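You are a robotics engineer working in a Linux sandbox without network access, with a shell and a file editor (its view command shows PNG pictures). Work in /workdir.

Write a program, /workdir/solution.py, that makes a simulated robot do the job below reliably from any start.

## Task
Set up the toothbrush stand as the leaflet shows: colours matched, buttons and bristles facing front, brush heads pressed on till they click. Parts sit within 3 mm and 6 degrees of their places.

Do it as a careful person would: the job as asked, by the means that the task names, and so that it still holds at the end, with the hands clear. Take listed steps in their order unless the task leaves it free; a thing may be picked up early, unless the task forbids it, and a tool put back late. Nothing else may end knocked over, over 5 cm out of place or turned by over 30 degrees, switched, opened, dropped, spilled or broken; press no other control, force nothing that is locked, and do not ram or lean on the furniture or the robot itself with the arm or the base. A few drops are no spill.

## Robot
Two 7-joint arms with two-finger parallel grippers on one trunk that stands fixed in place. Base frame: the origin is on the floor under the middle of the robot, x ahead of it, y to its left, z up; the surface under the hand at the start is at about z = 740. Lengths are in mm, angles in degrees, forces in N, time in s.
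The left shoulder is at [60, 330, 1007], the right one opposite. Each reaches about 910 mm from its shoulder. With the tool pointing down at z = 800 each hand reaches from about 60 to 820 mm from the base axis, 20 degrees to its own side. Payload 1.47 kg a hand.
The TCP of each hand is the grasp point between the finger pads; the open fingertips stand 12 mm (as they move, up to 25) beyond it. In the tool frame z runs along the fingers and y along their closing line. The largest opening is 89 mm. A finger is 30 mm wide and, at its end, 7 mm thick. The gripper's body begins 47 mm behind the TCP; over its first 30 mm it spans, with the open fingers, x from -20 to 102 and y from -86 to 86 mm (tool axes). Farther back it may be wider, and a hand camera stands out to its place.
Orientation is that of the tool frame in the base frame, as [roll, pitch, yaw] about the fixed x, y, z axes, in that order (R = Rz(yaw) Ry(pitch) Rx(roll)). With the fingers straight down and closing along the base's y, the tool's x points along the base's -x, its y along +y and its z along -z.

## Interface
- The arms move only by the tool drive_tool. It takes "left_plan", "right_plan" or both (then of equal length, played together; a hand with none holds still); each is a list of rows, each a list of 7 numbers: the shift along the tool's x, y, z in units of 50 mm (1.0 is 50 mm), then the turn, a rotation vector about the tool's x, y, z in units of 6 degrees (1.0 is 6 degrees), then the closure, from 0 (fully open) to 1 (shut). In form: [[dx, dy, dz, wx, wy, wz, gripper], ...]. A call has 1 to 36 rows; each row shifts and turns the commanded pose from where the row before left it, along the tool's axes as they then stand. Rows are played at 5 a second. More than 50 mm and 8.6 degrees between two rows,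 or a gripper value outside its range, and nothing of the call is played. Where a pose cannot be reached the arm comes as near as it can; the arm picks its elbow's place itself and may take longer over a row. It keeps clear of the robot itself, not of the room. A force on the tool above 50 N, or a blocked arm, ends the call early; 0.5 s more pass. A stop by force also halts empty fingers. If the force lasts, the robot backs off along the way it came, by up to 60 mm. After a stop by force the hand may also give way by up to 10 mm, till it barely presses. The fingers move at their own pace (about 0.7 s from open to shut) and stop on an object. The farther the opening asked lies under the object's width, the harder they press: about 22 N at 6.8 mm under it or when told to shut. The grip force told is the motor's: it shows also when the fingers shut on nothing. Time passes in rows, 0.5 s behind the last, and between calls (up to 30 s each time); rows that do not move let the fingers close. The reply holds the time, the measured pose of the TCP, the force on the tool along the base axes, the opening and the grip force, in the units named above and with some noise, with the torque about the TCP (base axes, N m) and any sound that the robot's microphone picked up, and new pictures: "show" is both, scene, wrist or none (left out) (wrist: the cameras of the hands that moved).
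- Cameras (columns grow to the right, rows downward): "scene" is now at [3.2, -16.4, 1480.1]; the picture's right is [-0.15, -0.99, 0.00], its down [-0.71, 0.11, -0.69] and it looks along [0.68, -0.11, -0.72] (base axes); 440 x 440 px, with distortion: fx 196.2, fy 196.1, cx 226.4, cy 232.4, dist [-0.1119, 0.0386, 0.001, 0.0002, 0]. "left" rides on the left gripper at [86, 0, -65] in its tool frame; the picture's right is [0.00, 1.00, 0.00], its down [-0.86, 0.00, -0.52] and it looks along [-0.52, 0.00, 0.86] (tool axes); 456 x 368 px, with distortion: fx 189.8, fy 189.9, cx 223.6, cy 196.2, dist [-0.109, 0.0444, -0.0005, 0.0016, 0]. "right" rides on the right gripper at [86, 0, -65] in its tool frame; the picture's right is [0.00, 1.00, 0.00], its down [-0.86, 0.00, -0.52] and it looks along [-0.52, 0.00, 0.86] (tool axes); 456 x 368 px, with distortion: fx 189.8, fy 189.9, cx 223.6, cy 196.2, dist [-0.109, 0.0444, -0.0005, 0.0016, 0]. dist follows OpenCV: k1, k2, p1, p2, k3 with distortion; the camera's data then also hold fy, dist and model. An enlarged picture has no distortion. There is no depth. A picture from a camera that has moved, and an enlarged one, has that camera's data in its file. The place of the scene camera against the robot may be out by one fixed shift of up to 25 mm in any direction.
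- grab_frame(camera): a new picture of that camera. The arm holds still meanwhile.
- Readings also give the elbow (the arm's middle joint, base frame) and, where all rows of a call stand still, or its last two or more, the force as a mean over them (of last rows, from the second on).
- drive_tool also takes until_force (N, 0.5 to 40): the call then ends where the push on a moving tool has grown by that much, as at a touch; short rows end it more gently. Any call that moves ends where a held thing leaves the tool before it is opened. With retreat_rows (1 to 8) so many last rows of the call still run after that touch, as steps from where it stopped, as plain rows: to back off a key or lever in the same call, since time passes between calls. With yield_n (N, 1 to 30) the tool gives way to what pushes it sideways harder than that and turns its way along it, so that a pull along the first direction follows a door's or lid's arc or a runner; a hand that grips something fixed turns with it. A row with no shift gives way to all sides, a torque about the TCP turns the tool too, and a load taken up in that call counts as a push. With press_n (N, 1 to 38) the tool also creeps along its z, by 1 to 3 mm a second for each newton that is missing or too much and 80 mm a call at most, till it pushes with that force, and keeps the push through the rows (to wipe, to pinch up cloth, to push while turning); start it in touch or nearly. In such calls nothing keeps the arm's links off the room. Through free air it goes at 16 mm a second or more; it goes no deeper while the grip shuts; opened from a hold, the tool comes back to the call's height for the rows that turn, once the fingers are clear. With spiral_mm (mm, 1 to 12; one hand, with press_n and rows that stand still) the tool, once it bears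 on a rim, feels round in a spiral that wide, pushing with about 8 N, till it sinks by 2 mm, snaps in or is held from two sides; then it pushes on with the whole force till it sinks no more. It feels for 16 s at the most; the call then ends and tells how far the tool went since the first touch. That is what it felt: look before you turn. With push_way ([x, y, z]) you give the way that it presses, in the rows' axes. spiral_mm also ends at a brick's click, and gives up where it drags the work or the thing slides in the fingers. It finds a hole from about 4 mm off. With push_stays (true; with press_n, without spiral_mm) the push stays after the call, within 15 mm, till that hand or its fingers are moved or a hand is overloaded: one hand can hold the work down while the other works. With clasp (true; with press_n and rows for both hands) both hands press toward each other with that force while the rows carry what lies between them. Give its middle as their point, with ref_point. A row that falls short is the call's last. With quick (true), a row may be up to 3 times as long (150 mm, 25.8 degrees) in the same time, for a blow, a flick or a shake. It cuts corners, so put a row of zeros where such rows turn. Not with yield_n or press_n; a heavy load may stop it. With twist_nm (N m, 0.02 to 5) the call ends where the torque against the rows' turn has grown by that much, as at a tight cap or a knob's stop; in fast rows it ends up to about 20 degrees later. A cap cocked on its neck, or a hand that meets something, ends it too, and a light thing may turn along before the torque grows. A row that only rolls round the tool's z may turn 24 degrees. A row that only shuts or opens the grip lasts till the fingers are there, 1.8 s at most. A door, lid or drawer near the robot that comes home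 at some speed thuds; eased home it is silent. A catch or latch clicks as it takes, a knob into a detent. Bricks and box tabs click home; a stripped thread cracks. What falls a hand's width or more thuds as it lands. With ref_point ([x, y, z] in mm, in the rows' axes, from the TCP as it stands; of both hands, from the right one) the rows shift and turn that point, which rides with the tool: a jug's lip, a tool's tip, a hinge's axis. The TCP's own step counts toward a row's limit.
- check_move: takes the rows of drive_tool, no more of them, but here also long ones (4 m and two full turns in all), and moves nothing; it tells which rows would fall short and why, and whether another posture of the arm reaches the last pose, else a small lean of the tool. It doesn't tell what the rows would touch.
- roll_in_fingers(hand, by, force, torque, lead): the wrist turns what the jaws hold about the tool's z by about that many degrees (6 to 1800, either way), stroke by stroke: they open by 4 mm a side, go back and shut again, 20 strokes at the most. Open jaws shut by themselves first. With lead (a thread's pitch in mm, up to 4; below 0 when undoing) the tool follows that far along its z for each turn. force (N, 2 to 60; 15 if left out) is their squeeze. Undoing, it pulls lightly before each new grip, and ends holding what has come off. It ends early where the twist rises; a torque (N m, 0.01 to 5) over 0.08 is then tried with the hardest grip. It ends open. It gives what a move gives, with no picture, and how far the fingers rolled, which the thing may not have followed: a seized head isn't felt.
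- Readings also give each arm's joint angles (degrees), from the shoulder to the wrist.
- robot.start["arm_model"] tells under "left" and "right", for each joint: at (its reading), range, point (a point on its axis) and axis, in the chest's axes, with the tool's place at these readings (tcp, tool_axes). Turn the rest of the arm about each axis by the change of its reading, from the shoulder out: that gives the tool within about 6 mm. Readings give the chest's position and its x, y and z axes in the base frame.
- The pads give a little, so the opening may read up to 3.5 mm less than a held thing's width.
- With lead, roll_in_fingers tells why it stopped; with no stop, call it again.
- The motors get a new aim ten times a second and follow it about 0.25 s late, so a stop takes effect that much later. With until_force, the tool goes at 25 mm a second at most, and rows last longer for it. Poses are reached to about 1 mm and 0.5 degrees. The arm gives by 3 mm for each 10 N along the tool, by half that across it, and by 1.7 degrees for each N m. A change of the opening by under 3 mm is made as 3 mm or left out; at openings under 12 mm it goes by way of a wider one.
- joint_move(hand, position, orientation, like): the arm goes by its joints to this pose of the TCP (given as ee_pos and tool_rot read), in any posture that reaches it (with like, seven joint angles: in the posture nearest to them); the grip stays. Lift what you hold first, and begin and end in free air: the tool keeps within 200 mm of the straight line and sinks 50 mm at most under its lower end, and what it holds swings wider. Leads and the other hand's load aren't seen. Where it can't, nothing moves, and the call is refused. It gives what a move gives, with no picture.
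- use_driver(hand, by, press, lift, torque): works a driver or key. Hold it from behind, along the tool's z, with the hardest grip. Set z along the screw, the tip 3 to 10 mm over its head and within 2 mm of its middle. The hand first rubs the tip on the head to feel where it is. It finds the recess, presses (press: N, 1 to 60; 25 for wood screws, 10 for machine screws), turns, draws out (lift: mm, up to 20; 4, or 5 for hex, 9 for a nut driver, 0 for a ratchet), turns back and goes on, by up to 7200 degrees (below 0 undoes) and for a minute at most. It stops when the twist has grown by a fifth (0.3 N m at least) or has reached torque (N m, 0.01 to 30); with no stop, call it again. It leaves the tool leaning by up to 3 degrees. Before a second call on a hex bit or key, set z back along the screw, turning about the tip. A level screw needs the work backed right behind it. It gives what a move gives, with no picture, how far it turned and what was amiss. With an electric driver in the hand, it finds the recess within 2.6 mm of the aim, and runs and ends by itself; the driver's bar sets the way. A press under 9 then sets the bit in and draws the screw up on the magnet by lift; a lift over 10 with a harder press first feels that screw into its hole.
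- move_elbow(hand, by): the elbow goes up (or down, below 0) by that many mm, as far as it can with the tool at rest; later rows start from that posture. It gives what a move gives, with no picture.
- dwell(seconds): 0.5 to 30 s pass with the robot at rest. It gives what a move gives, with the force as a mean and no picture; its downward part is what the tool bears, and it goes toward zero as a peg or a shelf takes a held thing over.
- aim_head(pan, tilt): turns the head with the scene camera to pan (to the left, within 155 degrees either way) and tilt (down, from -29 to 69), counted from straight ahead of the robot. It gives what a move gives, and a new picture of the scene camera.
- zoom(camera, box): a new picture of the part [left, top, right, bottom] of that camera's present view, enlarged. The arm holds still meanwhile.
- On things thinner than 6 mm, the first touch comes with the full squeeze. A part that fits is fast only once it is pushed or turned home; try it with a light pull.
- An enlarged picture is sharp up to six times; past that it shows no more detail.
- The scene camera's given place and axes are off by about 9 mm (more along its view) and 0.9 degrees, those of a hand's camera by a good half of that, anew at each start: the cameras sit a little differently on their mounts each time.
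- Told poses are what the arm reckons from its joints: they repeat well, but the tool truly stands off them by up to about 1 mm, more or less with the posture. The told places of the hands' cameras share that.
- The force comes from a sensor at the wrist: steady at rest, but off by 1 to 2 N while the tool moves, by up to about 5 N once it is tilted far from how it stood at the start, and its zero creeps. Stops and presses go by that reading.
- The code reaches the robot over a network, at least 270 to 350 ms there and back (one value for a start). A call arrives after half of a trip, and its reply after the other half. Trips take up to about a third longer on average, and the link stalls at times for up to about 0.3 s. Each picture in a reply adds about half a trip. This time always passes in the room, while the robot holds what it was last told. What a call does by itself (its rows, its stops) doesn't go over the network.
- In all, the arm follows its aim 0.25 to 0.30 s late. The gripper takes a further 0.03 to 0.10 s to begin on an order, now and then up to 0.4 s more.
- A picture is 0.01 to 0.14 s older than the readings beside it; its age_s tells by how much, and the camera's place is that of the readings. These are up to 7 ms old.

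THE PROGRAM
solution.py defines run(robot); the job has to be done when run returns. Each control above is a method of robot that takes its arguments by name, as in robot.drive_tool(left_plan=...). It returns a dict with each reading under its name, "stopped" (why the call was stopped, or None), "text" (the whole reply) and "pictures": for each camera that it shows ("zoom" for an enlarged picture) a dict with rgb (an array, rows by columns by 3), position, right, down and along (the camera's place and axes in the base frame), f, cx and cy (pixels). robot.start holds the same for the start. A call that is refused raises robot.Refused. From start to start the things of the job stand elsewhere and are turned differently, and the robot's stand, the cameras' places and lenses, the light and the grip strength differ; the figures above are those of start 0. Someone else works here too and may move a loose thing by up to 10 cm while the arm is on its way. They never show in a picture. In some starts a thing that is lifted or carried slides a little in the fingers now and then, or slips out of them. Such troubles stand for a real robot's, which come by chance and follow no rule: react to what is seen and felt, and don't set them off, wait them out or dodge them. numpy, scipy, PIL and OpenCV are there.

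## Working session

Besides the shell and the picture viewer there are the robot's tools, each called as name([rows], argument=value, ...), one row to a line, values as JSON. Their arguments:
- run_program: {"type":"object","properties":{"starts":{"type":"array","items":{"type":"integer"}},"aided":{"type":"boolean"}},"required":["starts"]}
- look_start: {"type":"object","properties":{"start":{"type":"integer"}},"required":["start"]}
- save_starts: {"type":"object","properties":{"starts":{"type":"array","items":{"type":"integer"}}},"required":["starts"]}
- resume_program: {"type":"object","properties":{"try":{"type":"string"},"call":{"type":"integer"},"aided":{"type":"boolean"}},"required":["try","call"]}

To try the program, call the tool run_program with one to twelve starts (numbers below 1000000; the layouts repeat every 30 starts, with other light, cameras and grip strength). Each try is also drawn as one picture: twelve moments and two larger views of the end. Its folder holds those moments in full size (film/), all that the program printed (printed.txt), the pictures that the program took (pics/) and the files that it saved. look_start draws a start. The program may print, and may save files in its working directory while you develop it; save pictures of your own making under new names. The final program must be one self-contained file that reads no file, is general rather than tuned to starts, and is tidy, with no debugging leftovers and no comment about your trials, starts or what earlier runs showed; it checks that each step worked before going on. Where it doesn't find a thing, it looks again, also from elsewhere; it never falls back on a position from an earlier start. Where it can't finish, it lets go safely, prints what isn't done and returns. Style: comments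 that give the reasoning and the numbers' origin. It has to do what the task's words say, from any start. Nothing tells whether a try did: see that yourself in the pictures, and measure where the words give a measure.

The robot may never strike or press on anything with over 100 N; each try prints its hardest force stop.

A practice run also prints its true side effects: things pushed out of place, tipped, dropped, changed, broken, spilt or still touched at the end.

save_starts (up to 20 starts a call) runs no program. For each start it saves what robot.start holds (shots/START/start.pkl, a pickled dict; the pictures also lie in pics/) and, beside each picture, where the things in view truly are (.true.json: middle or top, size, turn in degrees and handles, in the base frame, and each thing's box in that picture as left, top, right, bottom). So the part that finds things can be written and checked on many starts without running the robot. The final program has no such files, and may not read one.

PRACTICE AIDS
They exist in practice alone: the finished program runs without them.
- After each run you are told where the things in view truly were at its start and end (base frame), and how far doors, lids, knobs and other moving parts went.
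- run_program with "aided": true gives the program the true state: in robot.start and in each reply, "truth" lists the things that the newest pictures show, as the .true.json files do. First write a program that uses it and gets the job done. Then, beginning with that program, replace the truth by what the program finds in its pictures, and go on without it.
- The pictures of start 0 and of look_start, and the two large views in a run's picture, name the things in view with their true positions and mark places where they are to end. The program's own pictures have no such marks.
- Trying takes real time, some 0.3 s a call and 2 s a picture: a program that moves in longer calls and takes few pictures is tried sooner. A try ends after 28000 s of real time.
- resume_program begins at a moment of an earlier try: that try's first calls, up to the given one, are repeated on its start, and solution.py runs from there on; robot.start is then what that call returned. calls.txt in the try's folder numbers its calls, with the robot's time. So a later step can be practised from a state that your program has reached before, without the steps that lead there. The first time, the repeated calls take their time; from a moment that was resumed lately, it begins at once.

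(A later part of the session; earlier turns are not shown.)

```bash
cd /workdir; cat src/f_scene.py src/g_find.py
```

```text
# ---------------------------------------------------------------- the scene: moving in it

RIMS = 757.0             # the trays' rims, sockets and pedestals reach no higher
CRUISE = 945.0           # from this height the fingers clear a handle, wherever it has been put


class Scene:
    """What is known to stand where, and moves that keep clear of it."""

    def __init__(self, robot):
        self.robot = robot
        self.arms = [Arm(robot, "right"), Arm(robot, "left")]
        self.parts = all_parts()
        self.top = stand_top()
        self.stand = None
        self.stand_sure = True        # nothing suggests that it has moved
        self.fixed = np.vstack([STAND_BODY.skin(8.0), self.top[-1].skin(5.0), LEAFLET.skin(15.0)])

    def placed(self, but=()):
        return [part for part in self.parts if part.sure and part not in but]

    def others(self, *but):
        """What can hide a part from a camera."""
        things = [(part.pieces, part.pose) for part in self.placed(but)]
        return things + [([STAND_BODY, LEAFLET], self.stand)]

    def cloud(self, *but):
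        return np.vstack([carry(self.stand, self.fixed)]
                         + [carry(part.pose, part.cloud) for part in self.placed(but)])

    @staticmethod
    def room(pieces, pose, cloud):
        """The gap between pieces and a cloud of points, up to 30 mm; below 0 they overlap."""
        local = carry(inverse(pose), cloud)
        corners = np.vstack([piece.points for piece in pieces])
        gap = 30.0
        local = local[((local > corners.min(0) - gap) & (local < corners.max(0) + gap)).all(1)]
        for piece in pieces:
            near = local[norm(local - piece.middle) < piece.radius + gap]
            if len(near):
                gap = min(gap, (near @ piece.faces[:, :3].T + piece.faces[:, 3]).max(1).min())
        return gap

    @staticmethod
    def lowest(pieces, pose):
        return min(carry(pose, piece.points)[:, 2].min() for piece in pieces)

    def route(self, arm, goal, low=False):
        """Up, across and down to the goal. A low route crosses as low as is clear and rises
        only before the stand, so that a part that slips falls little."""
        start = arm.aim
        cloud = self.cloud(arm.load)
        hand = hand_pieces(round(arm.opening))

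        def clear(pose):
            solids = [(hand, pose)]
            if arm.load:
                solids += [(arm.load.pieces, shift(z=-sag) @ pose @ arm.held) for sag in (arm.sag, 0)]
            return arm.stretch(pose) > FOLDED and all(
                self.lowest(*solid) > RIMS + 3 and self.room(*solid, cloud) > 9 for solid in solids)

        def crossing(z, ahead, lane):
            first, last = (placed_at(pose, (*pose[:2, 3], max(z, pose[2, 3]))) for pose in (start, goal))
            x, y, _ = goal[:3, 3] - ahead * self.stand[:3, 0]
            between = [placed_at(first, (along, lane, z)) for along in (first[0, 3], x) if lane]
            between += [placed_at(last, (x, y, height)) for height in (z, last[2, 3]) if low]
            return [first, *between, last]

        if low or norm(start[:2, 3] - goal[:2, 3]) < 25:
            bottom = min(start[2, 3], goal[2, 3])
        else:
            bottom = max(start[2, 3], goal[2, 3]) if arm.load else CRUISE
        # Lanes to the front: where the part is now, and between the stand and the tray.
        middle, side = self.stand[1, 3], np.sign(start[1, 3] - self.stand[1, 3])
        lanes = (None, start[1, 3], middle + 150 * side, middle + 190 * side)
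        ways = list(itertools.product((0, 45, 80, 125), lanes)) if low else [(0, None)]
        for z in np.arange(bottom, 1200, 12.0):
            for way in ways:
                corners = crossing(z, *way)
                poses = (pose for a, b in zip(corners[::-1], corners[-2::-1]) for pose in [a] + arm.path(a, b, 15.0))
                if all(map(clear, poses)):
                    return corners + [goal]
        raise Setback("no clear way")

    def busy_arm(self):
        return max(self.arms, key=lambda arm: norm(arm.tool[:3, 3] - arm.park[:3, 3]))

    def make_way(self, arm):
        for other in self.arms:
            if other is not arm and norm(other.tool[:3, 3] - other.park[:3, 3]) > 20:
                self.follow(other, self.route(other, other.park))

    def travel(self, arm, goal):
        self.make_way(arm)
        for attempt in range(3):
            # Once the upper arm has rolled by 75 degrees, the shoulder soon meets a limit.
            if attempt == 2 or (abs(arm.joints[2]) > 75 and not arm.load):
                self.straighten(arm)
            route = self.route(arm, goal, low=bool(arm.load) and attempt == 0)
            if arm.can_follow(*route):
                break
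        else:
            raise Setback("out of reach")
        # Where the hand has little room on its way down, it feels its way.
        hand, cloud = hand_pieces(round(arm.opening)), self.cloud(arm.load)
        descent = arm.path(route[-2], goal, 15.0)
        loose = list(itertools.takewhile(lambda pose: self.room(hand, pose, cloud) > 6, descent))
        self.follow(arm, route[:-1] + loose[-1:], step=22 if arm.load else 40)
        if len(loose) < len(descent):
            self.follow(arm, [goal], step=5, until_force=6)

    def straighten(self, arm):
        self.follow(arm, self.route(arm, arm.park))
        arm.straighten()

    def follow(self, arm, route, **options):
        stopped = arm.move(*route, **options)
        if stopped:
            self.stand_sure &= DROPPED in stopped                    # anything else may have been a knock
            raise Setback(stopped)

    def view_of(self, arm, point, distance, yaw, slant=0, part=None):
        """A tool pose whose camera looks at a point from a distance, with about that heading
        and tilt, and so that little hides the part, if one is given. The point lies 18
        degrees off the tool's axis, well clear of the fingers."""
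        cloud, hand = self.cloud(), hand_pieces(round(arm.opening))
        options = []
        for swing, tilt, extra in itertools.product(range(-180, 180, 15), range(-45, 46, 15), (0, 60, 120)):
            pose = shift(*point) @ facing(yaw + swing, tilt) @ turn(y=-18) @ shift(z=-distance - extra)
            pose = pose @ turn(y=18) @ shift(*-np.array(CAMERA_PLACE))
            options.append((arm.strain(pose) + abs(swing) / 30 + abs(tilt - slant) / 30 + extra / 60, pose))
        best, choice = np.inf, None
        for cost, pose in sorted(options, key=lambda option: option[0]):
            if cost < best and self.lowest(hand, pose) > RIMS + 25 and all(
                    self.room(hand, shift(z=up) @ pose, cloud) > 15 for up in (0, 40, 80, 120)):
                if part:
                    surface = carry(part.pose, part.cloud)
                    cost += 4 * screened(carry(pose, CAMERA_PLACE), surface, self.others(part)).mean()
                if cost < best:
                    best, choice = cost, pose
        if choice is None:
            raise Setback("no place to look from")
        return choice

    def observe(self, arm, points, distance, yaw, slant=0, margin=10.0, part=None):
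        points = np.array(points, float)
        self.travel(arm, self.view_of(arm, (points.min(0) + points.max(0)) / 2, distance, yaw, slant, part))
        return arm.look(points, margin)

    def find_stand(self, arm):
        """Looks over the table from on high until the stand's top is made out. Returns its pose."""
        keys = [("bright", spot) for spot in PLAIN_SPOTS]
        rests = [shift(z=STAND_TOP) @ turn(z=yaw) for yaw in range(-45, 46, 3)]
        middle = [(400, -230, STAND_TOP), (400, 260, STAND_TOP), (720, 0, STAND_TOP)]
        for x, y, field in ((420, 60, middle), (420, -60, None), (380, 250, None)):
            self.follow(arm, [shift(x, y * arm.sign, 1100) @ facing(10 * arm.sign)])
            views = [arm.look(field)]
            for pose in search(self.top, keys, rests, level_grid((300, 780), (-450, 300), 3), views, slack=3)[:1]:
                pose, found = fit(self.top, pose, views, (10, 10, 10, 1, 1, 4), 5)
                if found > 0.55:
                    return shift(*pose[:2, 3], STAND_TOP) @ turn(z=yaw_of(pose))
        raise Setback("the stand is not in sight")

    def look_at_stand(self, arm):
        """The stand is light enough to slide. Follows it, with all that is on it."""
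        for lost in (False, True):
            if lost:
                self.follow(arm, [placed_at(arm.aim, (*arm.aim[:2, 3], 1100))])
                self.move_stand(self.find_stand(arm))
            view = self.observe(arm, carry(self.stand, STAND_BODY.points), 240, 10 * arm.sign, slant=30)
            others = [(part.pieces, part.pose) for part in self.placed() if not isinstance(part, Pan)]
            stand, found = fit(self.top, self.stand, [view], (12, 12, 0.01, 0.01, 0.01, 3), 12, others)
            if found > 0.5:
                self.move_stand(stand)
                return view
        raise Setback("the stand is not clear in the picture")

    def move_stand(self, stand):
        for part in self.parts:
            if part.done:
                part.pose = stand @ inverse(self.stand) @ part.pose
        self.stand, self.stand_sure = stand, True

    def calibrate(self, arm, first):
        """Fits the camera's mount and the stand's place together. Opposite headings tell a
        shifted camera from a shifted stand, two distances tell a tilted camera from a
        shifted one, and a sideways move tells a rolled camera from a turned stand."""
        corners = carry(self.stand, self.top[0].points)
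        middle = corners.mean(0)
        views = []
        for distance, yaw, aside in ((290, 180, 0), (190, 180, 0), (280, 15, 150), (280, 15, -40), (170, 15, 0)):
            point = middle + [0, aside * arm.sign, 0]
            self.travel(arm, self.view_of(arm, point, distance, yaw * arm.sign))
            views.append(arm.look(corners, 8))
            white = np.median(sample(views[-1].rgb, views[-1].pixels(carry(self.stand, PLAIN_SPOTS))), axis=0)
            arm.white = arm.white * (white / white.mean()) ** (1 / len(views))       # a running mean
        stand = self.stand

        def place(values, view):
            return view.camera @ inverse(nudge(values[6:])) @ inverse(view.camera) @ stand @ nudge(values[:6])

        spreads = (10, 10, 0.01, 0.01, 0.01, 3) + (6, 6, 6, 0.6, 0.6, 0.6)
        values, found = adjust(self.top, views, place, spreads, 12, pitch=3, worth=200)
        if found < 0.7:
            raise Setback("the stand is not clear in the pictures")
        arm.mount = arm.mount @ nudge(values[6:])
        if first:
            self.stand = stand @ nudge(values[:6])
        else:
            arm.bias = stand @ inverse(nudge(values[:6])) @ inverse(stand)
            arm.tool, arm.aim = arm.bias @ arm.tool, arm.bias @ arm.aim
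        arm.centre()
        arm.closure = 0.0


# ---------------------------------------------------------------- the scene: finding the parts

SOCKETS = [box(None, (-2000, 2000), (-2000, 2000), (700, RIMS))], np.eye(4)
KINDS = "standing", "fallen", "propped"          # of resting poses, the likeliest first


def apart(a, b, point=(0, 0, 0)):
    """How far a point moves between two poses, and by how much they differ in turn."""
    return norm(carry(a, point) - carry(b, point)), norm(rotation_of(inverse(a) @ b))


class Finder(Scene):
    def screens(self, part, pose):
        """What can hide the part in that pose."""
        standing = part.socketed and lean_of(pose) < UPRIGHT and TABLE + 1.5 < pose[2, 3] < RIMS - 5
        return self.others(part) + [SOCKETS] * int(standing)

    def way(self, part):
        return self.stand[:3, :3] @ part.way

    def short_of_seat(self, part, pose):
        """How far the part has yet to go in, or inf if it is not in line with its seat."""
        off = self.seat(part)[:3, 3] - pose[:3, 3]
        along = off @ self.way(part)
        return along if norm(np.cross(off, self.way(part))) < 3.5 and along > -8 and lean_of(pose) < 8 else np.inf

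    def has_entered(self, part, pose):
        return self.short_of_seat(part, pose) < part.travel - 2

    def is_seated(self, part):
        return part.latched or (part.sure and self.short_of_seat(part, part.pose) < part.proud)

    def heading_error(self, part, pose):
        return wrap(yaw_of(pose) - yaw_of(self.stand), part.alike) if part.period else 0.0

    def at_home(self, part):
        return self.is_seated(part) and abs(self.heading_error(part, part.pose)) < part.askew

    def measure(self, part, pose, views, reach=4.0, rise=2.0, tipped=False):
        """Fits a part near a pose, with the freedom that its support leaves it."""
        spin = 0.01 if not part.period else 4.0 if part.done else 10.0
        pieces, about, seat = part.pieces, pose, self.seat(part)
        if lean_of(pose) > UPRIGHT:
            spreads, about = (4, 4, rise, 6, 6, spin), placed_at(pose, carry(pose, part.middle))
        elif lean_of(pose) > 5 or not self.has_entered(part, pose):  # on a level surface, or caught askew
            spreads = (4, 4, rise, *[6 if tipped or lean_of(pose) > 1 else 0.05] * 2, spin)
        elif isinstance(part, Pan):                                  # in its slot only the tab shows
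            pose = about = shift(*-self.short_of_seat(part, pose) * self.way(part)) @ seat
            pieces, spreads = pieces[-1:], (4, 0.5, 0.3, 0.05, 0.05, 0.3)
        else:                                                        # a seat keeps it upright
            z = pose[2, 3] if pose[2, 3] > seat[2, 3] + part.proud else seat[2, 3]
            pose = about = shift(*seat[:2, 3], z) @ turn(z=yaw_of(pose))
            spreads = (part.play, part.play, 3, 0.2, 0.2, spin)
        return fit(pieces, pose, views, spreads, reach, self.screens(part, pose), about)

    def confirm(self, part, views, reach=4.0):
        pose, found = self.measure(part, part.pose, views, reach)
        # In its seat a part is expected, and it borders on things of its own colour.
        seen = found > (0.42 if self.has_entered(part, pose) else part.seen)
        if seen:
            part.pose, part.found = pose, found
        part.sure = seen or part.latched
        return part.sure

    def seek(self, part, views, centre, radius, kind):
        """Searches the views around a point for the part in one kind of resting pose. The freer
        the kind, the more easily it fits by chance, so the more it must gain on an earlier find."""
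        slack, gain = {"standing": (2.0, 0.0), "fallen": (2.0, 0.05), "propped": (4.0, 0.12)}[kind]
        count = int(2 * slack) if radius > 100 else 10
        places = level_grid(*[(middle - radius, middle + radius) for middle in centre[:2]], slack)
        local = carry(inverse(self.stand), places)
        on_stand = (np.abs(local[:, 0] - 34) < 64) & (np.abs(local[:, 1]) < 115)
        levels = [((TABLE + TRAY) / 2, places[~on_stand]), (STAND_TOP, places[on_stand])]
        if isinstance(part, Ring):
            levels.append((PEDESTAL, places[~on_stand]))
        starts = []
        for z, spots in levels:
            rests = [shift(z=z) @ rest for rest in getattr(part, kind)()]
            if len(spots) and rests:
                ranked = search(part.pieces, part.keys, rests, spots, views, self.screens(part, rests[0]), slack)
                starts += [pose for pose in ranked[:40] if self.is_free(part, pose, 2 * slack)][:count]

        def settled(pose):
            return self.measure(part, pose, views, reach=12, rise=4, tipped=True)[0]

        if kind == "propped":
            starts = [settled(pose) for pose in starts + [part.pose] if pose is not None]
        elif kind == "standing" and part.upset:                      # in its seat, or caught at the mouth
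            seat = self.seat(part)
            starts += [seat, settled(shift(*-part.travel / 2 * self.way(part)) @ seat @ turn(y=6))]
        best = part.found + gain if part.sure else part.seen if kind == "standing" else part.seen_fallen
        for start in starts:
            pose, found = self.measure(part, start, views)
            if found > best and self.is_free(part, pose, 3):
                best = part.found = found
                part.pose, part.sure, part.faced = pose, True, False

    def is_free(self, part, pose, slack):
        """Whether neither the stand nor another part is known to take up that room. At its
        seat a part cannot be too deep: that is how a bare handle's top passes for a ring."""
        off = pose[:3, 3] - self.seat(part)[:3, 3]
        if norm(off) < part.travel + 5 and lean_of(pose) < 45:
            return off @ self.way(part) < slack - 0.5
        if isinstance(part, Ring) and norm(off[:2]) < 25:            # so does the mark around the handle
            return False
        solids = [(other.pieces, other.pose) for other in self.placed([part])]
        if not (part.socketed and lean_of(pose) < 45):               # else it may stand in another's hole
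            solids.append(([STAND_BODY], self.stand))
        return all(self.room(*solid, carry(pose, part.cloud)) > -slack for solid in solids)

    def seat(self, part, stand=None):
        """The part's place: on its host where that stands now, or else on the stand."""
        stand = self.stand if stand is None else stand
        if part.host is None or not part.host.done:
            return stand @ part.home
        return part.host.pose @ inverse(part.host.home) @ part.home

    def survey(self, x, y, again=0):
        """Looks at the table around a point of the stand's frame from three sides, other
        ones each time it is asked again, and brings the loose parts' places up to date."""
        centre = carry(self.stand, (x, y, 0))
        arm = self.arms[int(centre[1] > 0)]
        corners = [centre + (i * 140, j * 140, z - STAND_TOP) for i in (-1, 1) for j in (-1, 1) for z in (TABLE, 790)]
        views = [self.observe(arm, corners, 330, (yaw + 45 * again) * arm.sign, margin=0)
                 for yaw in (20, 110, 200)]
        self.take_stock(views, centre)

    def take_stock(self, views, centre):
        loose = [part for part in self.parts if not part.done]
        for part in loose:
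            if part.sure and np.abs(part.pose[:2, 3] - centre[:2]).max() < 150 and not self.confirm(part, views):
                part.upset = True
        # Tall parts first: once known, they explain what they hide of the others.
        missing = sorted((part for part in loose if not part.sure), key=lambda part: -part.height)
        for kind in KINDS:
            for part in missing:
                if not part.sure and (part.upset or kind == "standing"):
                    self.seek(part, views, centre, 200, kind)
                    self.face(part, views)

    def face(self, part, views):
        if part.sure and lean_of(part.pose) < UPRIGHT:
            part.faced = part.face(views, self.screens(part, part.pose)) or part.faced

    def ground(self, part, view):
        """One view leaves the distance vague, so the part is put on the level it stands on
        and fitted there. The colour around its foot tells the tray from the table."""
        bottom = self.lowest(part.pieces, part.pose)
        foot = carry(part.pose, part.cloud)
        foot = foot[foot[:, 2] < bottom + 4]
        outward = foot - foot.mean(0)
        around = foot + 6 * outward / (norm(outward)[:, None] + 1e-6)
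        pixels = view.pixels(around)
        pixels = pixels[view.shows(pixels) & ~view.hidden(around, self.others())]
        on_table = len(pixels) and sample(view.likeness("tray"), pixels).mean() < 0.3
        levels = [TABLE] if on_table else [TRAY] + [PEDESTAL] * isinstance(part, Ring)
        level = min(levels + [STAND_TOP], key=lambda z: abs(z - bottom))
        if abs(level - bottom) < 6 and not self.has_entered(part, part.pose):
            pose, found = self.measure(part, shift(z=level - bottom) @ part.pose, [view], reach=3.0, rise=0.1)
            if found > part.found - 0.15:
                part.pose = pose

    def close_look(self, part):
        """Looks at one part obliquely to settle what a survey left open: from either end, and
        from the side, which tells its height from its length."""
        points = carry(part.pose, part.points)
        arm = self.arms[int(points[0, 1] > 0)]
        views = [self.observe(arm, points, 150 + part.height / 2, heading_of(part.pose) + yaw, 15, 20, part)
                 for yaw in (0, 90, 180)]
        if part.upset or not self.confirm(part, views):
            part.sure = False
            for kind in KINDS:
                if not part.sure or part.found < 0.95:
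                    self.seek(part, views, points.mean(0), 30, kind)
            if part.sure:
                part.end_up(views, self.screens(part, part.pose))
        self.face(part, views)
        if not (part.sure and self.confirm(part, views)):
            raise Setback("it is no longer where it was")
        part.upset, part.faced = False, lean_of(part.pose) < UPRIGHT

    def check(self, part):
        """Looks at a part on the stand again, and from a second side if it seems out of place."""
        before, views = part.pose, []
        points = carry(before, part.pieces[-1].points if isinstance(part, Pan) else part.points)
        arm = self.busy_arm()
        for yaw in (0, 40 * arm.sign):
            heading = yaw_of(self.stand) + part.shown + yaw
            part.pose = before
            views.append(self.observe(arm, points, 150 + part.height / 2, heading, slant=15, part=part))
            if self.confirm(part, views) and isinstance(part, Handle):
                self.face(part, views)
                self.confirm(part, views)
            if self.at_home(part):
                break

    def all_in_place(self, arm, centre):
        """Whether the loose parts around a point still stand where they were last seen."""
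        near = [part for part in self.placed() if not part.done and norm(part.pose[:2, 3] - centre[:2]) < 170]
        view = arm.look(np.vstack([carry(part.pose, part.points) for part in near]), 8)
        for part in near:
            outline = Outline(part.pieces, part.pose, view, self.screens(part, part.pose))
            if len(outline.points) > 0.6 * outline.whole and self.measure(part, part.pose, [view], 3.0)[1] < 0.4:
                return False
        return True

    def survey_near(self, point, again=0):
        self.survey(*np.clip(carry(inverse(self.stand), point)[:2], (-90, -480), (20, 480)), again)

    def find(self, part):
        """Surveys first where the part was last, then ever farther from there."""
        areas = [(-10, 290), (-10, -290), (-70, 0), (-100, 480), (-100, -480), (170, 420), (170, -420)]
        last = carry(self.stand, (-10, 290 * part.side, 0)) if part.pose is None else part.pose[:3, 3]
        areas.sort(key=lambda area: norm(carry(self.stand, (*area, 0))[:2] - last[:2]))
        for again in range(2):
            for area in [None] + areas:
                try:
                    self.survey(*area, again) if area else self.survey_near(last, again)
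                except Setback:
                    continue
                if part.sure:
                    return
                part.upset = True
        raise Lost("it is nowhere to be seen")
```

```bash
cd /workdir; cat src/e_parts.py; cat dev/lg.py; cat dev/drop.py; ls runs/027_start73
```

```text
# ---------------------------------------------------------------- parts

UPRIGHT = 20.0           # a part that leans less than this is gripped as if it stood


def lies(pose):
    """Whether a part is neither upright nor upside down."""
    return UPRIGHT < lean_of(pose) < 135


def heading_of(pose):
    """Where the axis of a lying part points, or else where its back faces."""
    axis = pose[:3, 2 if lies(pose) else 0]
    return np.degrees(np.arctan2(axis[1], axis[0]))


class Part:
    """A part's shape, how it is gripped, where it belongs and where it was last seen."""

    keys = ()            # (colour, point) pairs that show in any picture of the part
    seen = 0.6           # the share of its outline that must fit for it to count as seen
    seen_fallen = 0.6    # the same where it may lie anyhow, so that more things resemble it
    period = 360         # the turn after which it looks the same; 0 for a round part
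    alike = 360          # the turn after which it is in its place again
    askew = 4.5          # the largest error of heading that is let pass
    lookalikes = ()      # turns after which its outline is nearly the same
    rests = ()           # when it lies: (roll about its axis, rise of that axis) pairs
    contact = (0, 0, 0)  # where the fingers take it
    waists = ()          # how far up its axis they can take it otherwise, the best first
    bite = 10.0          # how far the fingertips reach past that point
    width = 0.0          # what the opening reads when it is held
    leeway = 14.0        # how much wider the fingers open to go round it
    grips = {}           # the tool's headings relative to it, each with a cost
    way = -UP            # the direction in which it goes home, in the stand's frame
    travel = HOLE_DEPTH  # how far it goes from the first possible touch
    push = 4.0           # the force at which that move ends
    excess = -2.5 * UP   # how far past its place it is sent, so that it surely bears
    slack = 7.0          # stopped within this of its place, it is past the rim
    proud = 7.0          # seen to stand off by less than this, it is surely home
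    play = 0.4           # how far it can shift sideways in its place
    # The offsets to aim at, one after the other, as long as it is stopped at the rim. Here x
    # is the way the camera looks, along which it measures least well.
    tries = [(0, 0, 0)] + [(side * x, side * y, 0)
                           for x, y in ((0.8, 0), (0, 0.8), (1.2, 1), (1.2, -1), (1.8, 0), (0, 1.6))
                           for side in (1, -1)]
    socketed = False     # on its tray, a socket may hide its foot
    shown = 0            # the heading from which a camera sees it best in its place
    side = 1             # the side of the stand on which to look for it first

    def __init__(self, name, pieces, home, base=None, host=None):
        self.name, self.pieces = name, pieces
        self.home = home         # in the stand's frame
        self.base = base         # the part that must be in place before it
        self.host = host         # the part that it goes over
        self.head = None         # the brush head on it
        self.hood = None         # the hood on it
        self.pose = None
        self.sure = False        # it was at that pose when last looked at
        self.found = 0.0         # the share of its outline that fitted then
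        self.faced = False       # its heading is settled
        self.latched = False     # its catch has been heard
        self.done = False
        self.upset = False       # it may have fallen over
        self.hemmed = False      # it cannot be taken home from where it stands
        self.failed = []         # the tool's poses in the grips that did not work
        self.points = np.vstack([piece.points for piece in pieces])
        self.cloud = np.vstack([piece.skin(4.0) for piece in pieces])
        self.height = self.points[:, 2].max()
        self.middle = (self.points.min(0) + self.points.max(0)) / 2

    def bases(self):
        """The parts that must be in place before it, from the lowest up."""
        return self.base.bases() + [self.base] if self.base else []

    def headings(self, step):
        return np.arange(0, self.period or 1, step)

    def standing(self, step=20):
        """Upright poses over the origin, on a surface at height zero."""
        return [turn(z=yaw) for yaw in self.headings(step)]

    def fallen(self):
        """The other poses in which it can come to rest. Longer parts need finer turns."""
        step = 360 / np.ceil(np.pi * max(self.height, 50) / 8)
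        poses = [turn(z=yaw) @ turn(y=90 - rise) @ turn(z=roll)
                 for roll, rise in self.rests for yaw in np.arange(0, 360, step)]
        return [self.grounded(pose) for pose in poses]

    def propped(self):
        """Poses in which a socket, a rim or another part holds one end up."""
        step = np.degrees(30 / max(self.height, 50))                 # its ends move by 15 mm
        poses = [turn(z=yaw) @ turn(y=lean) for lean in np.arange(step, 115, step) if abs(lean - 90) > 3
                 for yaw in np.linspace(0, 360, int(360 / step * np.sin(np.radians(lean))), endpoint=False)]
        return [self.grounded(pose) for pose in poses]

    def grounded(self, pose):
        """The pose moved so that the middle is over the origin and the lowest point at zero."""
        x, y, _ = carry(pose, self.middle)
        return shift(-x, -y, -carry(pose, self.points)[:, 2].min()) @ pose

    def face(self, views, others):
        """Settles the heading, where fitting alone could stop at a wrong one. Returns False
        if the views do not tell."""
        poses = [fit(self.pieces, self.pose @ turn(z=yaw), views, (2, 2, 1, 0.1, 0.1, 15), 2, others)[0]
                 for yaw in self.lookalikes]
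        self.pose = max(poses, key=lambda pose: match(self.pieces, pose, np.zeros((1, 3)), views, 0.5, others)[0],
                        default=self.pose)
        return True

    def end_up(self, views, others):
        """Settles which end is the top, where the outline leaves that open."""

    def flip(self):
        self.pose = self.pose @ shift(z=self.height) @ turn(x=180)

    def patch(self, view, points, normal, others):
        """The pixels of those surface points that face the camera and are not hidden."""
        points, normal = carry(self.pose, points), self.pose[:3, :3] @ normal
        sight = view.camera[:3, 3] - points
        pixels = view.pixels(points)
        return pixels[(sight @ normal > 0.3 * norm(sight)) & view.shows(pixels) & ~view.hidden(points, others)]


ANY_GRIP = {yaw: 0.0 for yaw in range(0, 360, 15)}


class Pan(Part):
    keys = (("teal", (-12, 0, 12)), ("teal", (30, 60, 5)), ("teal", (30, -60, 5)))
    contact, bite, width = (-19.5, 0, 8), 5.5, 18.1      # the tab; the fingers clear the wall
    grips = {0: 0.0, 180: 1.0}
    way = excess = np.array([1.0, 0.0, 0.0])
    travel, slack, proud = 64.0, 2.0, 2.2
    # The slot is 1.2 mm higher and 2.6 mm wider than the pan.
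    tries = [(0, y, z) for y in (0, 0.8, -0.8) for z in (0.4, -0.3, 1.1, -1.0)]
    side = -1

    def standing(self, step=4):
        return super().standing(step)


class Tube(Part):
    keys = (("near red", (0, 0, 15)), ("pale", (0, 0, 110)))
    period, rests, socketed, side = 180, ((0, -7),), True, -1
    contact, waists, width, leeway = (0, 0, 96), (45, 10, 70, 96), 13.4, 22.0
    grips = {90: 0.0, 270: 0.0}                          # flat faces, which fixes its heading

    def face(self, views, others):
        """The label is on the front only; its print makes that face uneven in tone."""
        ys, zs = (grid.ravel() for grid in np.meshgrid(np.arange(-9, 9.1), np.arange(50, 95.1)))
        votes = []
        for side in (-1, 1):
            points = np.c_[side * np.interp(zs, (55, 90), (11, 6)), ys, zs]
            for view in views:
                pixels = self.patch(view, points, np.array([side, 0, 0.12]), others)
                if len(pixels) > 0.7 * len(points):
                    tone = view.tone[..., 1]
                    print_share = np.mean(sample(cv2.GaussianBlur(tone, (0, 0), 4) - tone, pixels) > 0.06)
                    votes.append(-side * np.clip(print_share - 0.06, -0.06, 0.1))
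        if sum(votes) < -0.03 or (sum(votes) < 0 and not self.faced):
            self.pose = self.pose @ turn(z=180)
        return abs(sum(votes)) > 0.03


class Timer(Part):
    keys = (("purple", (0, 0, 76)),)
    period, rests, socketed, side = 0, ((0, 0),), True, -1
    contact, waists, bite, width = (0, 0, 76), (70, 14, 82, 4), 9.0, 23.8
    grips = ANY_GRIP

    def end_up(self, views, others):
        """The reddish sand is in the lower bulb. It shows only from the side; a timer that
        has landed on an end has fallen straight."""
        redness = 0.0
        for view in views if lean_of(self.pose) > UPRIGHT else ():
            for z, sign in ((26, 1), (60, -1)):
                tone = sample(view.tone, view.pixels(carry(self.pose, oval(z, 2, 2)))).mean(0)
                redness += sign * (tone[0] - tone[1])
        if redness < 0:
            self.flip()


class Beaker(Part):
    keys = (("orange", (0, 0, 20)), ("orange", (0, 0, 60)))
    period, rests, side = 0, ((0, -3),), -1
    contact, waists, width, leeway = (0, 0, 55), (45, 20), 52.0, 18.0
    grips = ANY_GRIP
    travel, slack, proud, play = 9.0, 4.5, 5.0, 1.0

    def fallen(self):
        return super().fallen() + [self.grounded(turn(x=180))]


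class Handle(Part):
    rests, socketed, askew = ((0, 0),), True, 3.5
    contact, width = (0, 0, 101), 26.0                   # the palm then clears the shaft
    waists = (60, 35, 10, 101)                           # the pads stay clear of the button
    # Within 35 degrees of front or back the pads miss the button. From the front, the
    # camera can check the heading in the hand.
    grips = {side + yaw: side / 120 + abs(yaw) / 60 for side in (0, 180) for yaw in range(-30, 31, 10)}

    def __init__(self, colour):
        home = shift(0, HANDLE_HOLES[colour], -HOLE_DEPTH)
        super().__init__(colour + " handle", handle_shape(colour), home)
        self.keys = ((colour, (0, 0, 115)), (colour, (0, 0, 25)))

    def standing(self, step=90):
        return super().standing(step)

    def face(self, views, others):
        """Turns the pose to where the white panel is, or else to the side not yet seen."""
        angles = np.arange(0, 360, 5)
        total, count = np.zeros(len(angles)), np.zeros(len(angles))
        for k, angle in enumerate(angles):
            normal = turn(z=angle)[:3, :3] @ [-1, 0, 0]
            for view in views:
                pixels = self.patch(view, 13.5 * normal + np.outer(np.arange(50, 78, 3), UP), normal, others)
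                if len(pixels):
                    total[k] += (1 - sample(view.likeness(self.pieces[0].colour), pixels)).sum()
                    count[k] += len(pixels)
        white = gaussian_filter1d((total + 0.3) / (count + 1), 3, mode="wrap")
        angle = wrap(angles[white.argmax()])
        self.faced &= white[0] > 0.15            # else the supposed front is in view and has no panel
        if not self.faced or (white.max() > 0.55 and abs(angle) > 10):
            self.pose = self.pose @ turn(z=angle)
        return white.max() > 0.55


class Ring(Part):
    period, seen, seen_fallen = 0, 0.66, 0.72
    contact, waists, bite, width, leeway = (0, 0, 2.5), (2.5,), 2.5, 17.3, 16.0
    grips = {yaw: 1.5 * (yaw % 90 > 0) for yaw in ANY_GRIP}          # square to the tray it stays level
    # The collar stops it 5 mm short. Past that, the fingertips may meet the handle 3 mm short.
    travel, push, slack, proud = 24.0, 3.0, 3.8, 3.5

    def __init__(self, colour, handle):
        super().__init__(colour + " name ring", ring_shape(colour), handle.home @ shift(z=130), handle, handle)
        self.keys = ((colour, (6.8, 0, 5)), (colour, (-6.8, 0, 5)))

    def fallen(self):
        return [self.grounded(turn(z=yaw) @ turn(y=lean)) for yaw in range(0, 360, 30) for lean in (35, 90)]


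class Head(Part):
    keys = (("bright", (0, 0, 69)), ("pale", (0, 0, 15)))
    lookalikes, seen_fallen = range(0, 360, 45), 0.75
    rests = ((0, -3), (90, -1), (180, 3), (270, -1))
    waists = (20, 5, 60)
    contact, bite, width = (-2, 0, 60), 12.0, 10.8       # across the plate, which fixes its heading
    grips, shown = {180: 0.0, 0: 2.0}, 180               # from the back it shows against the table
    travel, push, slack, proud = 19.0, 3.0, 2.5, 3.5

    def __init__(self, colour, ring):
        super().__init__(colour + " handle's brush head", head_shape(), ring.home @ shift(z=5), ring, ring.host)
        self.host.head = self

    def standing(self, step=60):
        return super().standing(step)


class Hood(Part):
    period, alike, lookalikes = 180, 180, (0, 90)
    rests, seen_fallen = ((0, 0), (90, 0)), 0.72
    contact, waists, bite, width = (0, 0, 19), (14,), 5.5, 17.6      # the fingertips stay above the tray's pegs
    grips = {180: 0.0, 0: 0.5, 90: 1.0, 270: 1.0}
    travel, push, proud, play, askew = 21.5, 3.0, 4.0, 0.8, 5.5
    # Let go, it tips forward until its wall meets the bristles, so that gap is closed on the way.
    excess = np.array([1.3, 0.0, -2.5])

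    def __init__(self, colour, head):
        super().__init__(colour + " hood", hood_shape(colour), head.home @ shift(-3.8, 0, 50.4), head, head)
        self.keys = ((colour, (0, 0, 12)),)
        head.hood = self

    def end_up(self, views, others):
        """The open end is darker in its middle than on its 1.8 mm rim, by about 0.6 in tone.
        Shadows and gleams on the closed end make up to 0.25."""
        votes = []
        for z, sign in ((0, 1), (self.height, -1)):
            for view in views:
                middle, rim = (self.patch(view, oval(z - 0.1 * sign, *size), -sign * UP, others)
                               for size in ((3, 3), (8.4, 7.2)))
                if min(len(middle), len(rim)) > 20:
                    darkness = np.median(sample(view.tone, rim)[:, 1]) - np.median(sample(view.tone, middle)[:, 1])
                    votes.append(sign * np.clip(darkness - 0.35, -0.3, 0.3))
        if sum(votes) < 0:
            self.flip()


def all_parts():
    """In the leaflet's order. Of each three, the one farthest from the left arm comes first."""
    parts = [Pan("drip pan", pan_shape(), shift(-30, 0, 746.3 - STAND_TOP)),
             Tube("paste tube", tube_shape(), shift(*TUBE_HOLE, -HOLE_DEPTH)),
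             Timer("sand timer", timer_shape(), shift(*TIMER_HOLE, -HOLE_DEPTH)),
             Beaker("beaker", beaker_shape(), shift(*BOSS))]
    colours = ("green", "pink", "blue")
    parts += [Handle(colour) for colour in colours]
    for kind in (Ring, Head, Hood):
        parts += [kind(colour, base) for colour, base in zip(colours, parts[-3:])]
    return parts

"""lg.py RUN regex_start [n lines] [drop regex]: condensed log"""
import sys,glob,re
f=sorted(glob.glob(f'/workdir/runs/{sys.argv[1]}*/log.txt'),key=len)[0]
L=open(f).read().split('\n')
k=int(sys.argv[5]) if len(sys.argv)>5 else 0
i=[i for i,l in enumerate(L) if re.search(sys.argv[2],l)][k]
drop=sys.argv[4] if len(sys.argv)>4 and sys.argv[4] else r'^\s*# \d+ t [\d.]+ (drive|joint) . \d+  \[[^\]]*\] F \[[^\]]*\] w [\d.]+\s*$|> (at_home|confirm|ground|in_hand|all_in|plan|seek|push_home|insert|aim_at|pick|release|approach)|< (ground|all_in|approach True|plan|pick|aim_at|push_home True)'
out=[]
for l in L[i:]:
    if re.search(drop,l): continue
    l=re.sub(r'pose \[[^\]]*\] ','',l); l=re.sub(r'\s+',' ',l.strip()).replace('[ ','[').replace("'until_force': ",'uf').replace("handle's brush ",'')
    out.append(l[:150])
    if len(out)>=int(sys.argv[3]): break
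print('\n'.join(out))
_G['calls']=1400; _G['max']=36
_oldtravel=Job.travel
def _travel(self,arm,goal):
    p=arm.load
    if p and not hasattr(p,'tested'):
        p.tested=True
        rng=np.random.default_rng([int(abs(self.robot.start['right_ee_pos'][0])*10),self.parts.index(p),_SEED])
        if rng.random()<_RATES[type(p).__name__] and _G.get('drops',0)<_MOST:
            _G['drops']=_G.get('drops',0)+1; _G['drop']=int(rng.integers(2,7) if rng.random()<.7 else rng.integers(7,20))
    try: return _oldtravel(self,arm,goal)
    finally: _G['drop']=None
Job.travel=_travel
_olddrive=Arm.drive
def _drive(self,rows,**o):
    k=_G.get('drop')
    if k is not None and self.load and len(rows)>3:
        k=min(k,len(rows)-4); _G['drop']=None; L('DEV DROP',self.load.name,'row',k,'of',len(rows))
        rows=[list(r) for r in rows[:k+3]]
        for r in rows[k:k+2]: r[6]=max(0,1-(self.opening+8)/FULL_OPENING)
        rows+=[[0.0]*6+[1.0]]*4
    return _olddrive(self,rows,**o)
Arm.drive=_drive
_SEED=4; _MOST=3
_RATES=dict(Pan=.3,Tube=.35,Timer=.3,Beaker=.3,Handle=.15,Ring=.2,Head=.25,Hood=.25)
calls.txt
film
film.png
log.txt
pics
printed.txt
rec.pkl
solution.py
```

```bash
cd /workdir/dev; python3 lg.py 027_start73 'DEV DROP pink hood' 110; grep -n "stopped\|force" ../runs/027_start73/calls.txt | head -5; cat ../runs/027_start73/printed.txt | tail -40
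```

```text
DEV DROP pink hood row 14 of 25
# 829 t 1579.0 drive l 21 [498.7 69.5 1034.1] F [0. -0.2 -0.8] w 0.0 heard: thud | stops so far: 1, the hardest at 51 N
PRINT pink hood: the held thing left the tool
> recover
# 830 t 1580.4 drive l 2 [498.7 69.5 1034.1] F [0. 0. -0.8] w 16.1 stops so far: 1, the hardest at 51 N
> find pink hood
> survey -26.90 104.21 0
# 832 t 1586.0 drive l 22 [483.7 63.3 1014.6] F [-0.1 -0.3 -0.8] w 16.1 stops so far: 1, the hardest at 51 N
view 187 call 833
# 835 t 1590.4 drive l 14 [504.9 54.2 1014.9] F [0. -0.2 -0.7] w 16.1 stops so far: 1, the hardest at 51 N
view 188 call 836
# 838 t 1594.8 drive l 14 [513.6 75.6 1014.2] F [0.1 -0.3 -0.8] w 16.1 stops so far: 1, the hardest at 51 N
view 189 call 839
< seek None yaw 12.7 f0.81 mine-true [1.04 -0.94 3.13] dyaw -0.3 tilt 180
> close_look pink hood
# 841 t 1603.2 drive l 30 [442.4 107.6 850.7] F [-0.2 -0.4 -0.7] w 16.1 stops so far: 1, the hardest at 51 N
view 190 call 842
# 844 t 1607.6 drive l 14 [429.5 116.8 851.1] F [-0.1 -0.3 -0.7] w 16.1 stops so far: 1, the hardest at 51 N
view 191 call 845
# 847 t 1613.0 drive l 18 [419.9 104.5 851.2] F [0.1 -0.5 -0.5] w 16.1 stops so far: 1, the hardest at 51 N
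view 192 call 848
< seek None yaw 11.3 f0.84 mine-true [0.86 -1.04 1.37] dyaw -1.7 tilt 180
< seek None yaw 11.3 f0.84 mine-true [0.86 -1.04 1.37] dyaw -1.7 tilt 180 cpu 1.1
< seek None yaw 11.3 f0.84 mine-true [0.86 -1.04 1.37] dyaw -1.7 tilt 180 cpu 1.9
fit [-0.06 0.08 0.01 0.47 0.49 0.18] 0.83
< confirm True yaw -168.9 f0.83 mine-true [0.9 -1.01 1.36] dyaw 178.1 tilt 180
< close_look None cpu 4.2
> rescue pink hood
# 851 t 1622.5 drive l 11 [411. 101.6 810.6] F [0. -0.7 -1. ] w 28.0 stops so far: 1, the hardest at 51 N
view 193 call 852
fit [0.46 -0.23 -0.4 -0.48 -0.69 -2.32] 0.96
< confirm True yaw -166.5 f0.96 mine-true [1.18 -0.83 1.77] dyaw -179.5 tilt 180
# 854 t 1624.3 drive l 1 [411.8 101.4 806.2] F [0.2 -0.5 -1.3] w 28.0 stops so far: 1, the hardest at 51 N
# 855 t 1627.0 drive l 10 {uf4} [411.5 102.4 778.1] F [-0.5 -0.6 0. ] w 28.0 stopped in row 9 stops so far: 1, the hardest at 51 N
< rescue RAISED Setback('the fingers met something')
PRINT pink hood: the fingers met something
> recover
# 856 t 1630.2 drive l 12 [411.4 103. 944.9] F [0.2 -0.5 -1.1] w 28.0 stops so far: 1, the hardest at 51 N
> close_look pink hood
# 858 t 1638.4 drive l 35 [441.3 109. 847.3] F [0. -0.7 -0.5] w 28.0 stops so far: 1, the hardest at 51 N
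view 194 call 859
> straighten left
# 860 t 1642.6 drive l 14 [350.1 451.6 1079.6] F [0.4 0.1 -0.6] w 28.0 stops so far: 1, the hardest at 51 N
# 861 t 1644.7 joint l 0 [349.7 449.8 1080.4] F [0. -0.1 -0.6] w 28.0 stops so far: 1, the hardest at 51 N
# 863 t 1648.6 drive l 14 [428.1 115.9 847. ] F [-0.2 -0.3 -0.7] w 28.0 stops so far: 1, the hardest at 51 N
view 195 call 864
# 866 t 1654.0 drive l 18 [419.3 104.2 847.6] F [0.4 -0.3 -0.5] w 28.0 stops so far: 1, the hardest at 51 N
view 196 call 867
< seek None yaw 11.7 f0.84 mine-true [0.41 -1.28 1.76] dyaw -1.3 tilt 180
< seek None yaw 11.7 f0.84 mine-true [0.41 -1.28 1.76] dyaw -1.3 tilt 180 cpu 1.0
< seek None yaw 11.7 f0.84 mine-true [0.41 -1.28 1.76] dyaw -1.3 tilt 180 cpu 1.9
fit [-0.12 0.03 -0.09 0.17 1.63 0.24] 0.82
< confirm True yaw -168.6 f0.82 mine-true [0.64 -1.23 1.86] dyaw 178.4 tilt 180
< close_look None cpu 4.1
> rescue pink hood
# 870 t 1665.1 drive l 22 [427.1 127.2 811.2] F [0.7 -0.5 -0.6] w 30.8 stops so far: 1, the hardest at 51 N
view 197 call 871
fit [0.39 -0.32 -0.57 -1.99 -1.05 -2.16] 0.98
< confirm True yaw -166.5 f0.98 mine-true [0.81 -1.31 2.44] dyaw -179.5 tilt 180
# 873 t 1667.0 drive l 1 [426.4 127.7 806.1] F [0.5 -0.6 -0.7] w 30.8 stops so far: 1, the hardest at 51 N
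# 874 t 1669.6 drive l 10 {uf4} [425.9 127.1 777.7] F [0.3 -0.5 0.3] w 30.8 stopped in row 9 stops so far: 1, the hardest at 51 N
< rescue RAISED Setback('the fingers met something')
PRINT pink hood: the fingers met something
> recover
# 875 t 1672.8 drive l 12 [426.1 127.8 944.5] F [0.5 -0.7 -0.8] w 30.8 stops so far: 1, the hardest at 51 N
> close_look pink hood
# 877 t 1679.0 drive l 24 [442.3 108. 847.1] F [0. -0.1 -0.7] w 30.8 stops so far: 1, the hardest at 51 N
view 198 call 878
# 880 t 1683.4 drive l 14 [428.9 117.5 848.4] F [-0.1 -0.3 -0.7] w 30.8 stops so far: 1, the hardest at 51 N
view 199 call 881
# 883 t 1688.8 drive l 18 [419.9 102.9 848.5] F [0.4 -0.4 -0.5] w 30.8 stops so far: 1, the hardest at 51 N
view 200 call 884
< seek None yaw 11.7 f0.94 mine-true [0.9 -1.05 1.69] dyaw -1.3 tilt 180
< seek None yaw 11.7 f0.94 mine-true [0.9 -1.05 1.69] dyaw -1.3 tilt 180 cpu 1.1
< seek None yaw 11.7 f0.94 mine-true [0.9 -1.05 1.69] dyaw -1.3 tilt 180 cpu 1.9
fit [-0.1 0.06 0.01 0.41 0.82 0.14] 0.91
< confirm True yaw -168.4 f0.91 mine-true [0.97 -1.01 1.68] dyaw 178.6 tilt 180
< close_look None cpu 4.3
> rescue pink hood
# 887 t 1698.2 drive l 11 [410.5 101.8 811.3] F [0.2 -0.7 -1. ] w 28.0 stops so far: 1, the hardest at 51 N
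view 201 call 888
fit [0.37 0.11 -0.23 0.21 -1. -1.78] 0.94
< confirm True yaw -166.6 f0.94 mine-true [1.13 -1.04 1.92] dyaw -179.6 tilt 180
# 890 t 1700.1 drive l 1 [412.5 102.5 806.5] F [0.2 -0.4 -1. ] w 28.0 stops so far: 1, the hardest at 51 N
# 891 t 1702.8 drive l 10 {uf4} [412.2 101.4 778.1] F [0.1 -0.6 -0.3] w 28.0 stopped in row 9 stops so far: 1, the hardest at 51 N
< rescue RAISED Setback('the fingers met something')
PRINT pink hood: the fingers met something
> recover
# 892 t 1706.0 drive l 12 [410.8 102.1 944.2] F [0. -0.7 -1.1] w 28.0 stops so far: 1, the hardest at 51 N
> close_look pink hood
# 894 t 1714.4 drive l 35 [441.9 108.2 848.1] F [0.3 -0.4 -0.5] w 28.0 stops so far: 1, the hardest at 51 N
view 202 call 895
> straighten left
# 896 t 1718.6 drive l 14 [347.6 451.6 1078.7] F [0.4 -0.5 -0.7] w 28.0 stops so far: 1, the hardest at 51 N
# 897 t 1720.7 joint l 0 [350.2 449.9 1079.4] F [0.2 -0.4 -0.5] w 28.0 stops so far: 1, the hardest at 51 N
# 899 t 1724.6 drive l 14 [427.5 116.3 848.8] F [0.2 -0.2 -0.2] w 28.0 stops so far: 1, the hardest at 51 N
view 203 call 900
# 902 t 1730.0 drive l 18 [419.7 103.6 848.8] F [0.5 -0.3 -0.2] w 28.0 stops so far: 1, the hardest at 51 N
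view 204 call 903
< seek None yaw 11.9 f0.89 mine-true [0.85 -1.04 1.66] dyaw -1.1 tilt 180
< seek None yaw 11.9 f0.89 mine-true [0.85 -1.04 1.66] dyaw -1.1 tilt 180 cpu 1.1
< seek None yaw 11.9 f0.89 mine-true [0.85 -1.04 1.66] dyaw -1.1 tilt 180 cpu 1.9
fit [-0. 0.04 0.01 0.44 -0.03 0.13] 0.87
< confirm True yaw -168.2 f0.87 mine-true [0.84 -0.99 1.65] dyaw 178.8 tilt 180
< close_look None cpu 4.3
> rescue pink hood
# 906 t 1741.4 drive l 22 [426.7 127. 810.9] F [0.7 -1.2 -0.5] w 30.8 stops so far: 1, the hardest at 51 N
view 205 call 907
fit [-0.04 -0.07 -0.61 -2.11 0.36 -1.83] 0.95
< confirm True yaw -166.4 f0.95 mine-true [0.96 -1.37 2.27] dyaw -179.4 tilt 180
Not done: pink hood
```

```bash
cd /workdir/dev; n=$(grep -n "hardest at" ../runs/027_start73/log.txt | head -1 | cut -d: -f1); sed -n "$((n-45)),$((n+12))p" ../runs/027_start73/log.txt | sed 's/pose \[[^]]*\] //; s/  */ /g' | cut -c1-190; cat t20.py | head -60
```

```text
 > push_home left blue hood
 # 586 t 1140.2 drive l 27 {'until_force': 3.0} [ 521.6 36.3 1008.8] F [-0.4 -0.1 -0.3] w 16.4 stopped in row 5 
 # 587 t 1141.7 drive l 25 {'until_force': 3.0} [ 521.8 37.3 1008.8] F [-0.3 -0.2 -0.1] w 16.4 stopped in row 4 
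 # 588 t 1142.9 drive l 2 [ 521.7 37. 1020.4] F [-0.2 0. -0.9] w 16.4 
 < push_home False 
 > aim_at_seat left blue hood
 view 132 call 589
 > in_hand left
 fit [-0.5 -0.04 0.29 -0.04 0.91 -0.01] 1.00
 < in_hand True held [ -0.77 0.05 39.17 179.94 -0.07 1.26] mine-true [ 0.55 -1.36 -0.42] dyaw 0.4 tilt 0 
 fit [ 0.17 -0.05 0. 0.01 0.04 0. ] 0.94
 < aim_at_seat [522.63 35.75 986.97 179.95 0.96 1.15] 
 # 590 t 1144.5 drive l 1 [ 520.8 36.2 1016.4] F [-0.3 -0.1 -0.7] w 16.4 
 # 591 t 1145.5 drive l 1 [ 520. 37.3 1013.6] F [-0.3 -0.2 -0.5] w 16.4 
 # 592 t 1146.5 drive l 1 [ 520.4 36.5 1010.7] F [ 0. 0. -0.7] w 16.4 
 > push_home left blue hood
 # 593 t 1148.4 drive l 27 {'until_force': 3.0} [ 520.5 36.3 1008.6] F [-0.2 -0.2 -0.8] w 16.4 stopped in row 6 
 # 594 t 1149.9 drive l 25 {'until_force': 3.0} [ 520.6 36.7 1008.6] F [-0.1 0. -0.2] w 16.4 stopped in row 4 
 # 595 t 1151.2 drive l 2 [ 520.6 36.9 1020.3] F [-0.2 -0.1 -0.8] w 16.4 
 < push_home False 
 # 596 t 1152.2 drive l 1 [ 521.9 36.6 1017.3] F [-0.2 -0.1 -0.7] w 16.4 
 # 597 t 1153.4 drive l 1 [ 521.8 36.6 1012.6] F [-0.1 -0.2 -0.7] w 16.4 
 # 598 t 1154.4 drive l 1 [ 521.9 36.6 1010.6] F [-0.2 -0.2 -0.7] w 16.4 
 > push_home left blue hood
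 # 599 t 1160.8 drive l 27 {'until_force': 3.0} [522.3 36.7 986.8] F [-0.5 0.1 -0.2] w 16.4 stopped in row 27 
 < push_home True 
 > release left
 # 600 t 1162.2 drive l 2 [522.3 36.6 986.8] F [-0.3 -0.2 -0.8] w 30.4 
 # 601 t 1163.6 drive l 2 [ 522. 36.5 1015.7] F [-0.2 -0.2 -0.8] w 30.4 
 view 133 call 602
 > confirm blue hood
 fit [ 0.22 -0.59 -0.22 0.01 0. -0.17] 1.00
 < confirm True yaw 0.6 f1.00 mine-true [ 0.58 -1.91 -1.03] dyaw -0.4 tilt 1 
 > at_home blue hood
 < at_home True off seat [ 0.22 -0.59 -0.23 0.12 -0.07 -0.09] | off home [ 0.21 -0.93 -0.83 0.02 0. 0.53] 
< install True cpu 1.3
> review drip pan
 > check drip pan
 # 604 t 1172.3 drive l 32 [474.7 -33.7 843.6] F [-0.1 -0.2 -1. ] w 30.4 
 view 134 call 605
 > confirm drip pan
 fit [ 0.09 0.95 0.02 -0. 0. -0.1 ] 0.29
 < confirm False yaw -0.1 f0.00 mine-true [ 0.67 -1.15 0.18] dyaw -0.1 tilt 0 
 > at_home drip pan
 < at_home False off seat [ 0.45 0.88 -0.12 -0. -0. -0.1 ] | off home [ 0.45 0.88 -0.12 -0. -0. -0.1 ] 
 # 607 t 1177.6 drive l 13 [456.7 -72.5 869.5] F [-0.8 -1.4 3.4] w 30.4 stopped in row 13 (left hand): the force on the tool passed its limit at 51 N (the readings are from after the stop) s
 < check RAISED Setback('stopped in row 13 (left hand): the force on the tool passed its limit at 51 N (the readings are from after the stop); the commanded pose is now the measured one')
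 PRINT drip pan: stopped in row 13 (left hand): the force on the tool passed its limit at 51 N (the readings are from after the stop); the commanded pose is now the measured one
> review paste tube
 > check paste tube
 # 609 t 1181.8 drive l 15 [572.7 51. 966.1] F [-0.3 -0.4 -0.5] w 30.4 stops so far: 1, the hardest at 51 N
 view 135 call 610
 > confirm paste tube
 fit [ 0.16 -0.02 0.56 -0.05 0.06 6.86] 0.80
 < confirm True yaw 7.6 f0.80 mine-true [ 0.38 -0.9 0.05] dyaw -1.4 tilt 0 
 > at_home paste tube
 < at_home False off seat [ 0.16 -0.02 0.56 -0.05 0.06 7.59] | off home [ 0.16 -0.02 0.56 -0.05 0.06 7.59] 
 # 612 t 1185.1 drive l 8 [576.9 40.4 965. ] F [-0.2 0. -1. ] w 30.4 stops so far: 1, the hardest at 51 N
from plansim import *
def desc(job,p,c):
    if not c: return 'NONE'
    arm,g,goal=c[:3]; pick=p.pose@g
    return '%s grasp z%.0f yaw %.0f tilt %.0f goal %s lean %.0f %s'%(arm.side,carry(g,(0,0,12))[2],yaw_of(pick),180-lean_of(pick),np.round(carry(inverse(job.stand)@goal,p.middle)),lean_of(goal),np.round(c[3:]))
def state(run,name,k):
    d=pickle.load(open(f'/workdir/runs/{run}/rec.pkl','rb')); job=setup(4)
    restore(job,[s for s in d['states'] if name in s[0]][k][2]); return job
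if __name__=='__main__':
  for run,name,k,who in (('020_start5','pink handle',1,5),('020_start12','beaker',0,2),('020_start12','sand timer',1,2)):
    job=state(run,name,k); p=job.parts[who]; print(p.name,np.round(carry(inverse(job.stand)@p.pose,[(0,0,0),(0,0,p.height)])).tolist())
    t=time.time(); print(' rescue',desc(job,p,job.plan_rescue(p)),'%.1f'%(time.time()-t))
    t=time.time(); print(' shove',desc(job,p,job.plan_shove(p)),'%.1f'%(time.time()-t))
```

```bash
cd /workdir/dev; python3 lg.py 027_start71 'DEV DROP pink hood' 12; cat show.py | head -30
```

```text
DEV DROP pink hood row 17 of 25
# 494 t 908.4 drive l 24 [416.4 105.3 1035.1] F [0.2 0.2 -0.3] w 0.0 heard: thud, thud
PRINT pink hood: the held thing left the tool
> recover
> find pink hood
> survey -8.71 39.75 0
view 103 call 498
view 104 call 501
view 105 call 504
< seek None yaw 174.8 f0.00 mine-true [-8.62 111.36 48.11] dyaw 174.8 tilt 0
< seek None yaw 174.8 f0.00 mine-true [-8.62 111.36 48.11] dyaw 174.8 tilt 0 cpu 1.3
< seek None yaw 174.8 f0.00 mine-true [-8.62 111.36 48.11] dyaw 174.8 tilt 0 cpu 1.8
from lib import *
a=sys.argv; show(a[1],[int(x) for x in a[2].split(',')],int(a[3]) if len(a)>3 else 2,int(a[4]) if len(a)>4 else 700,{'0':False,'1':True,'2':'after'}[a[5] if len(a)>5 else '1'])
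```

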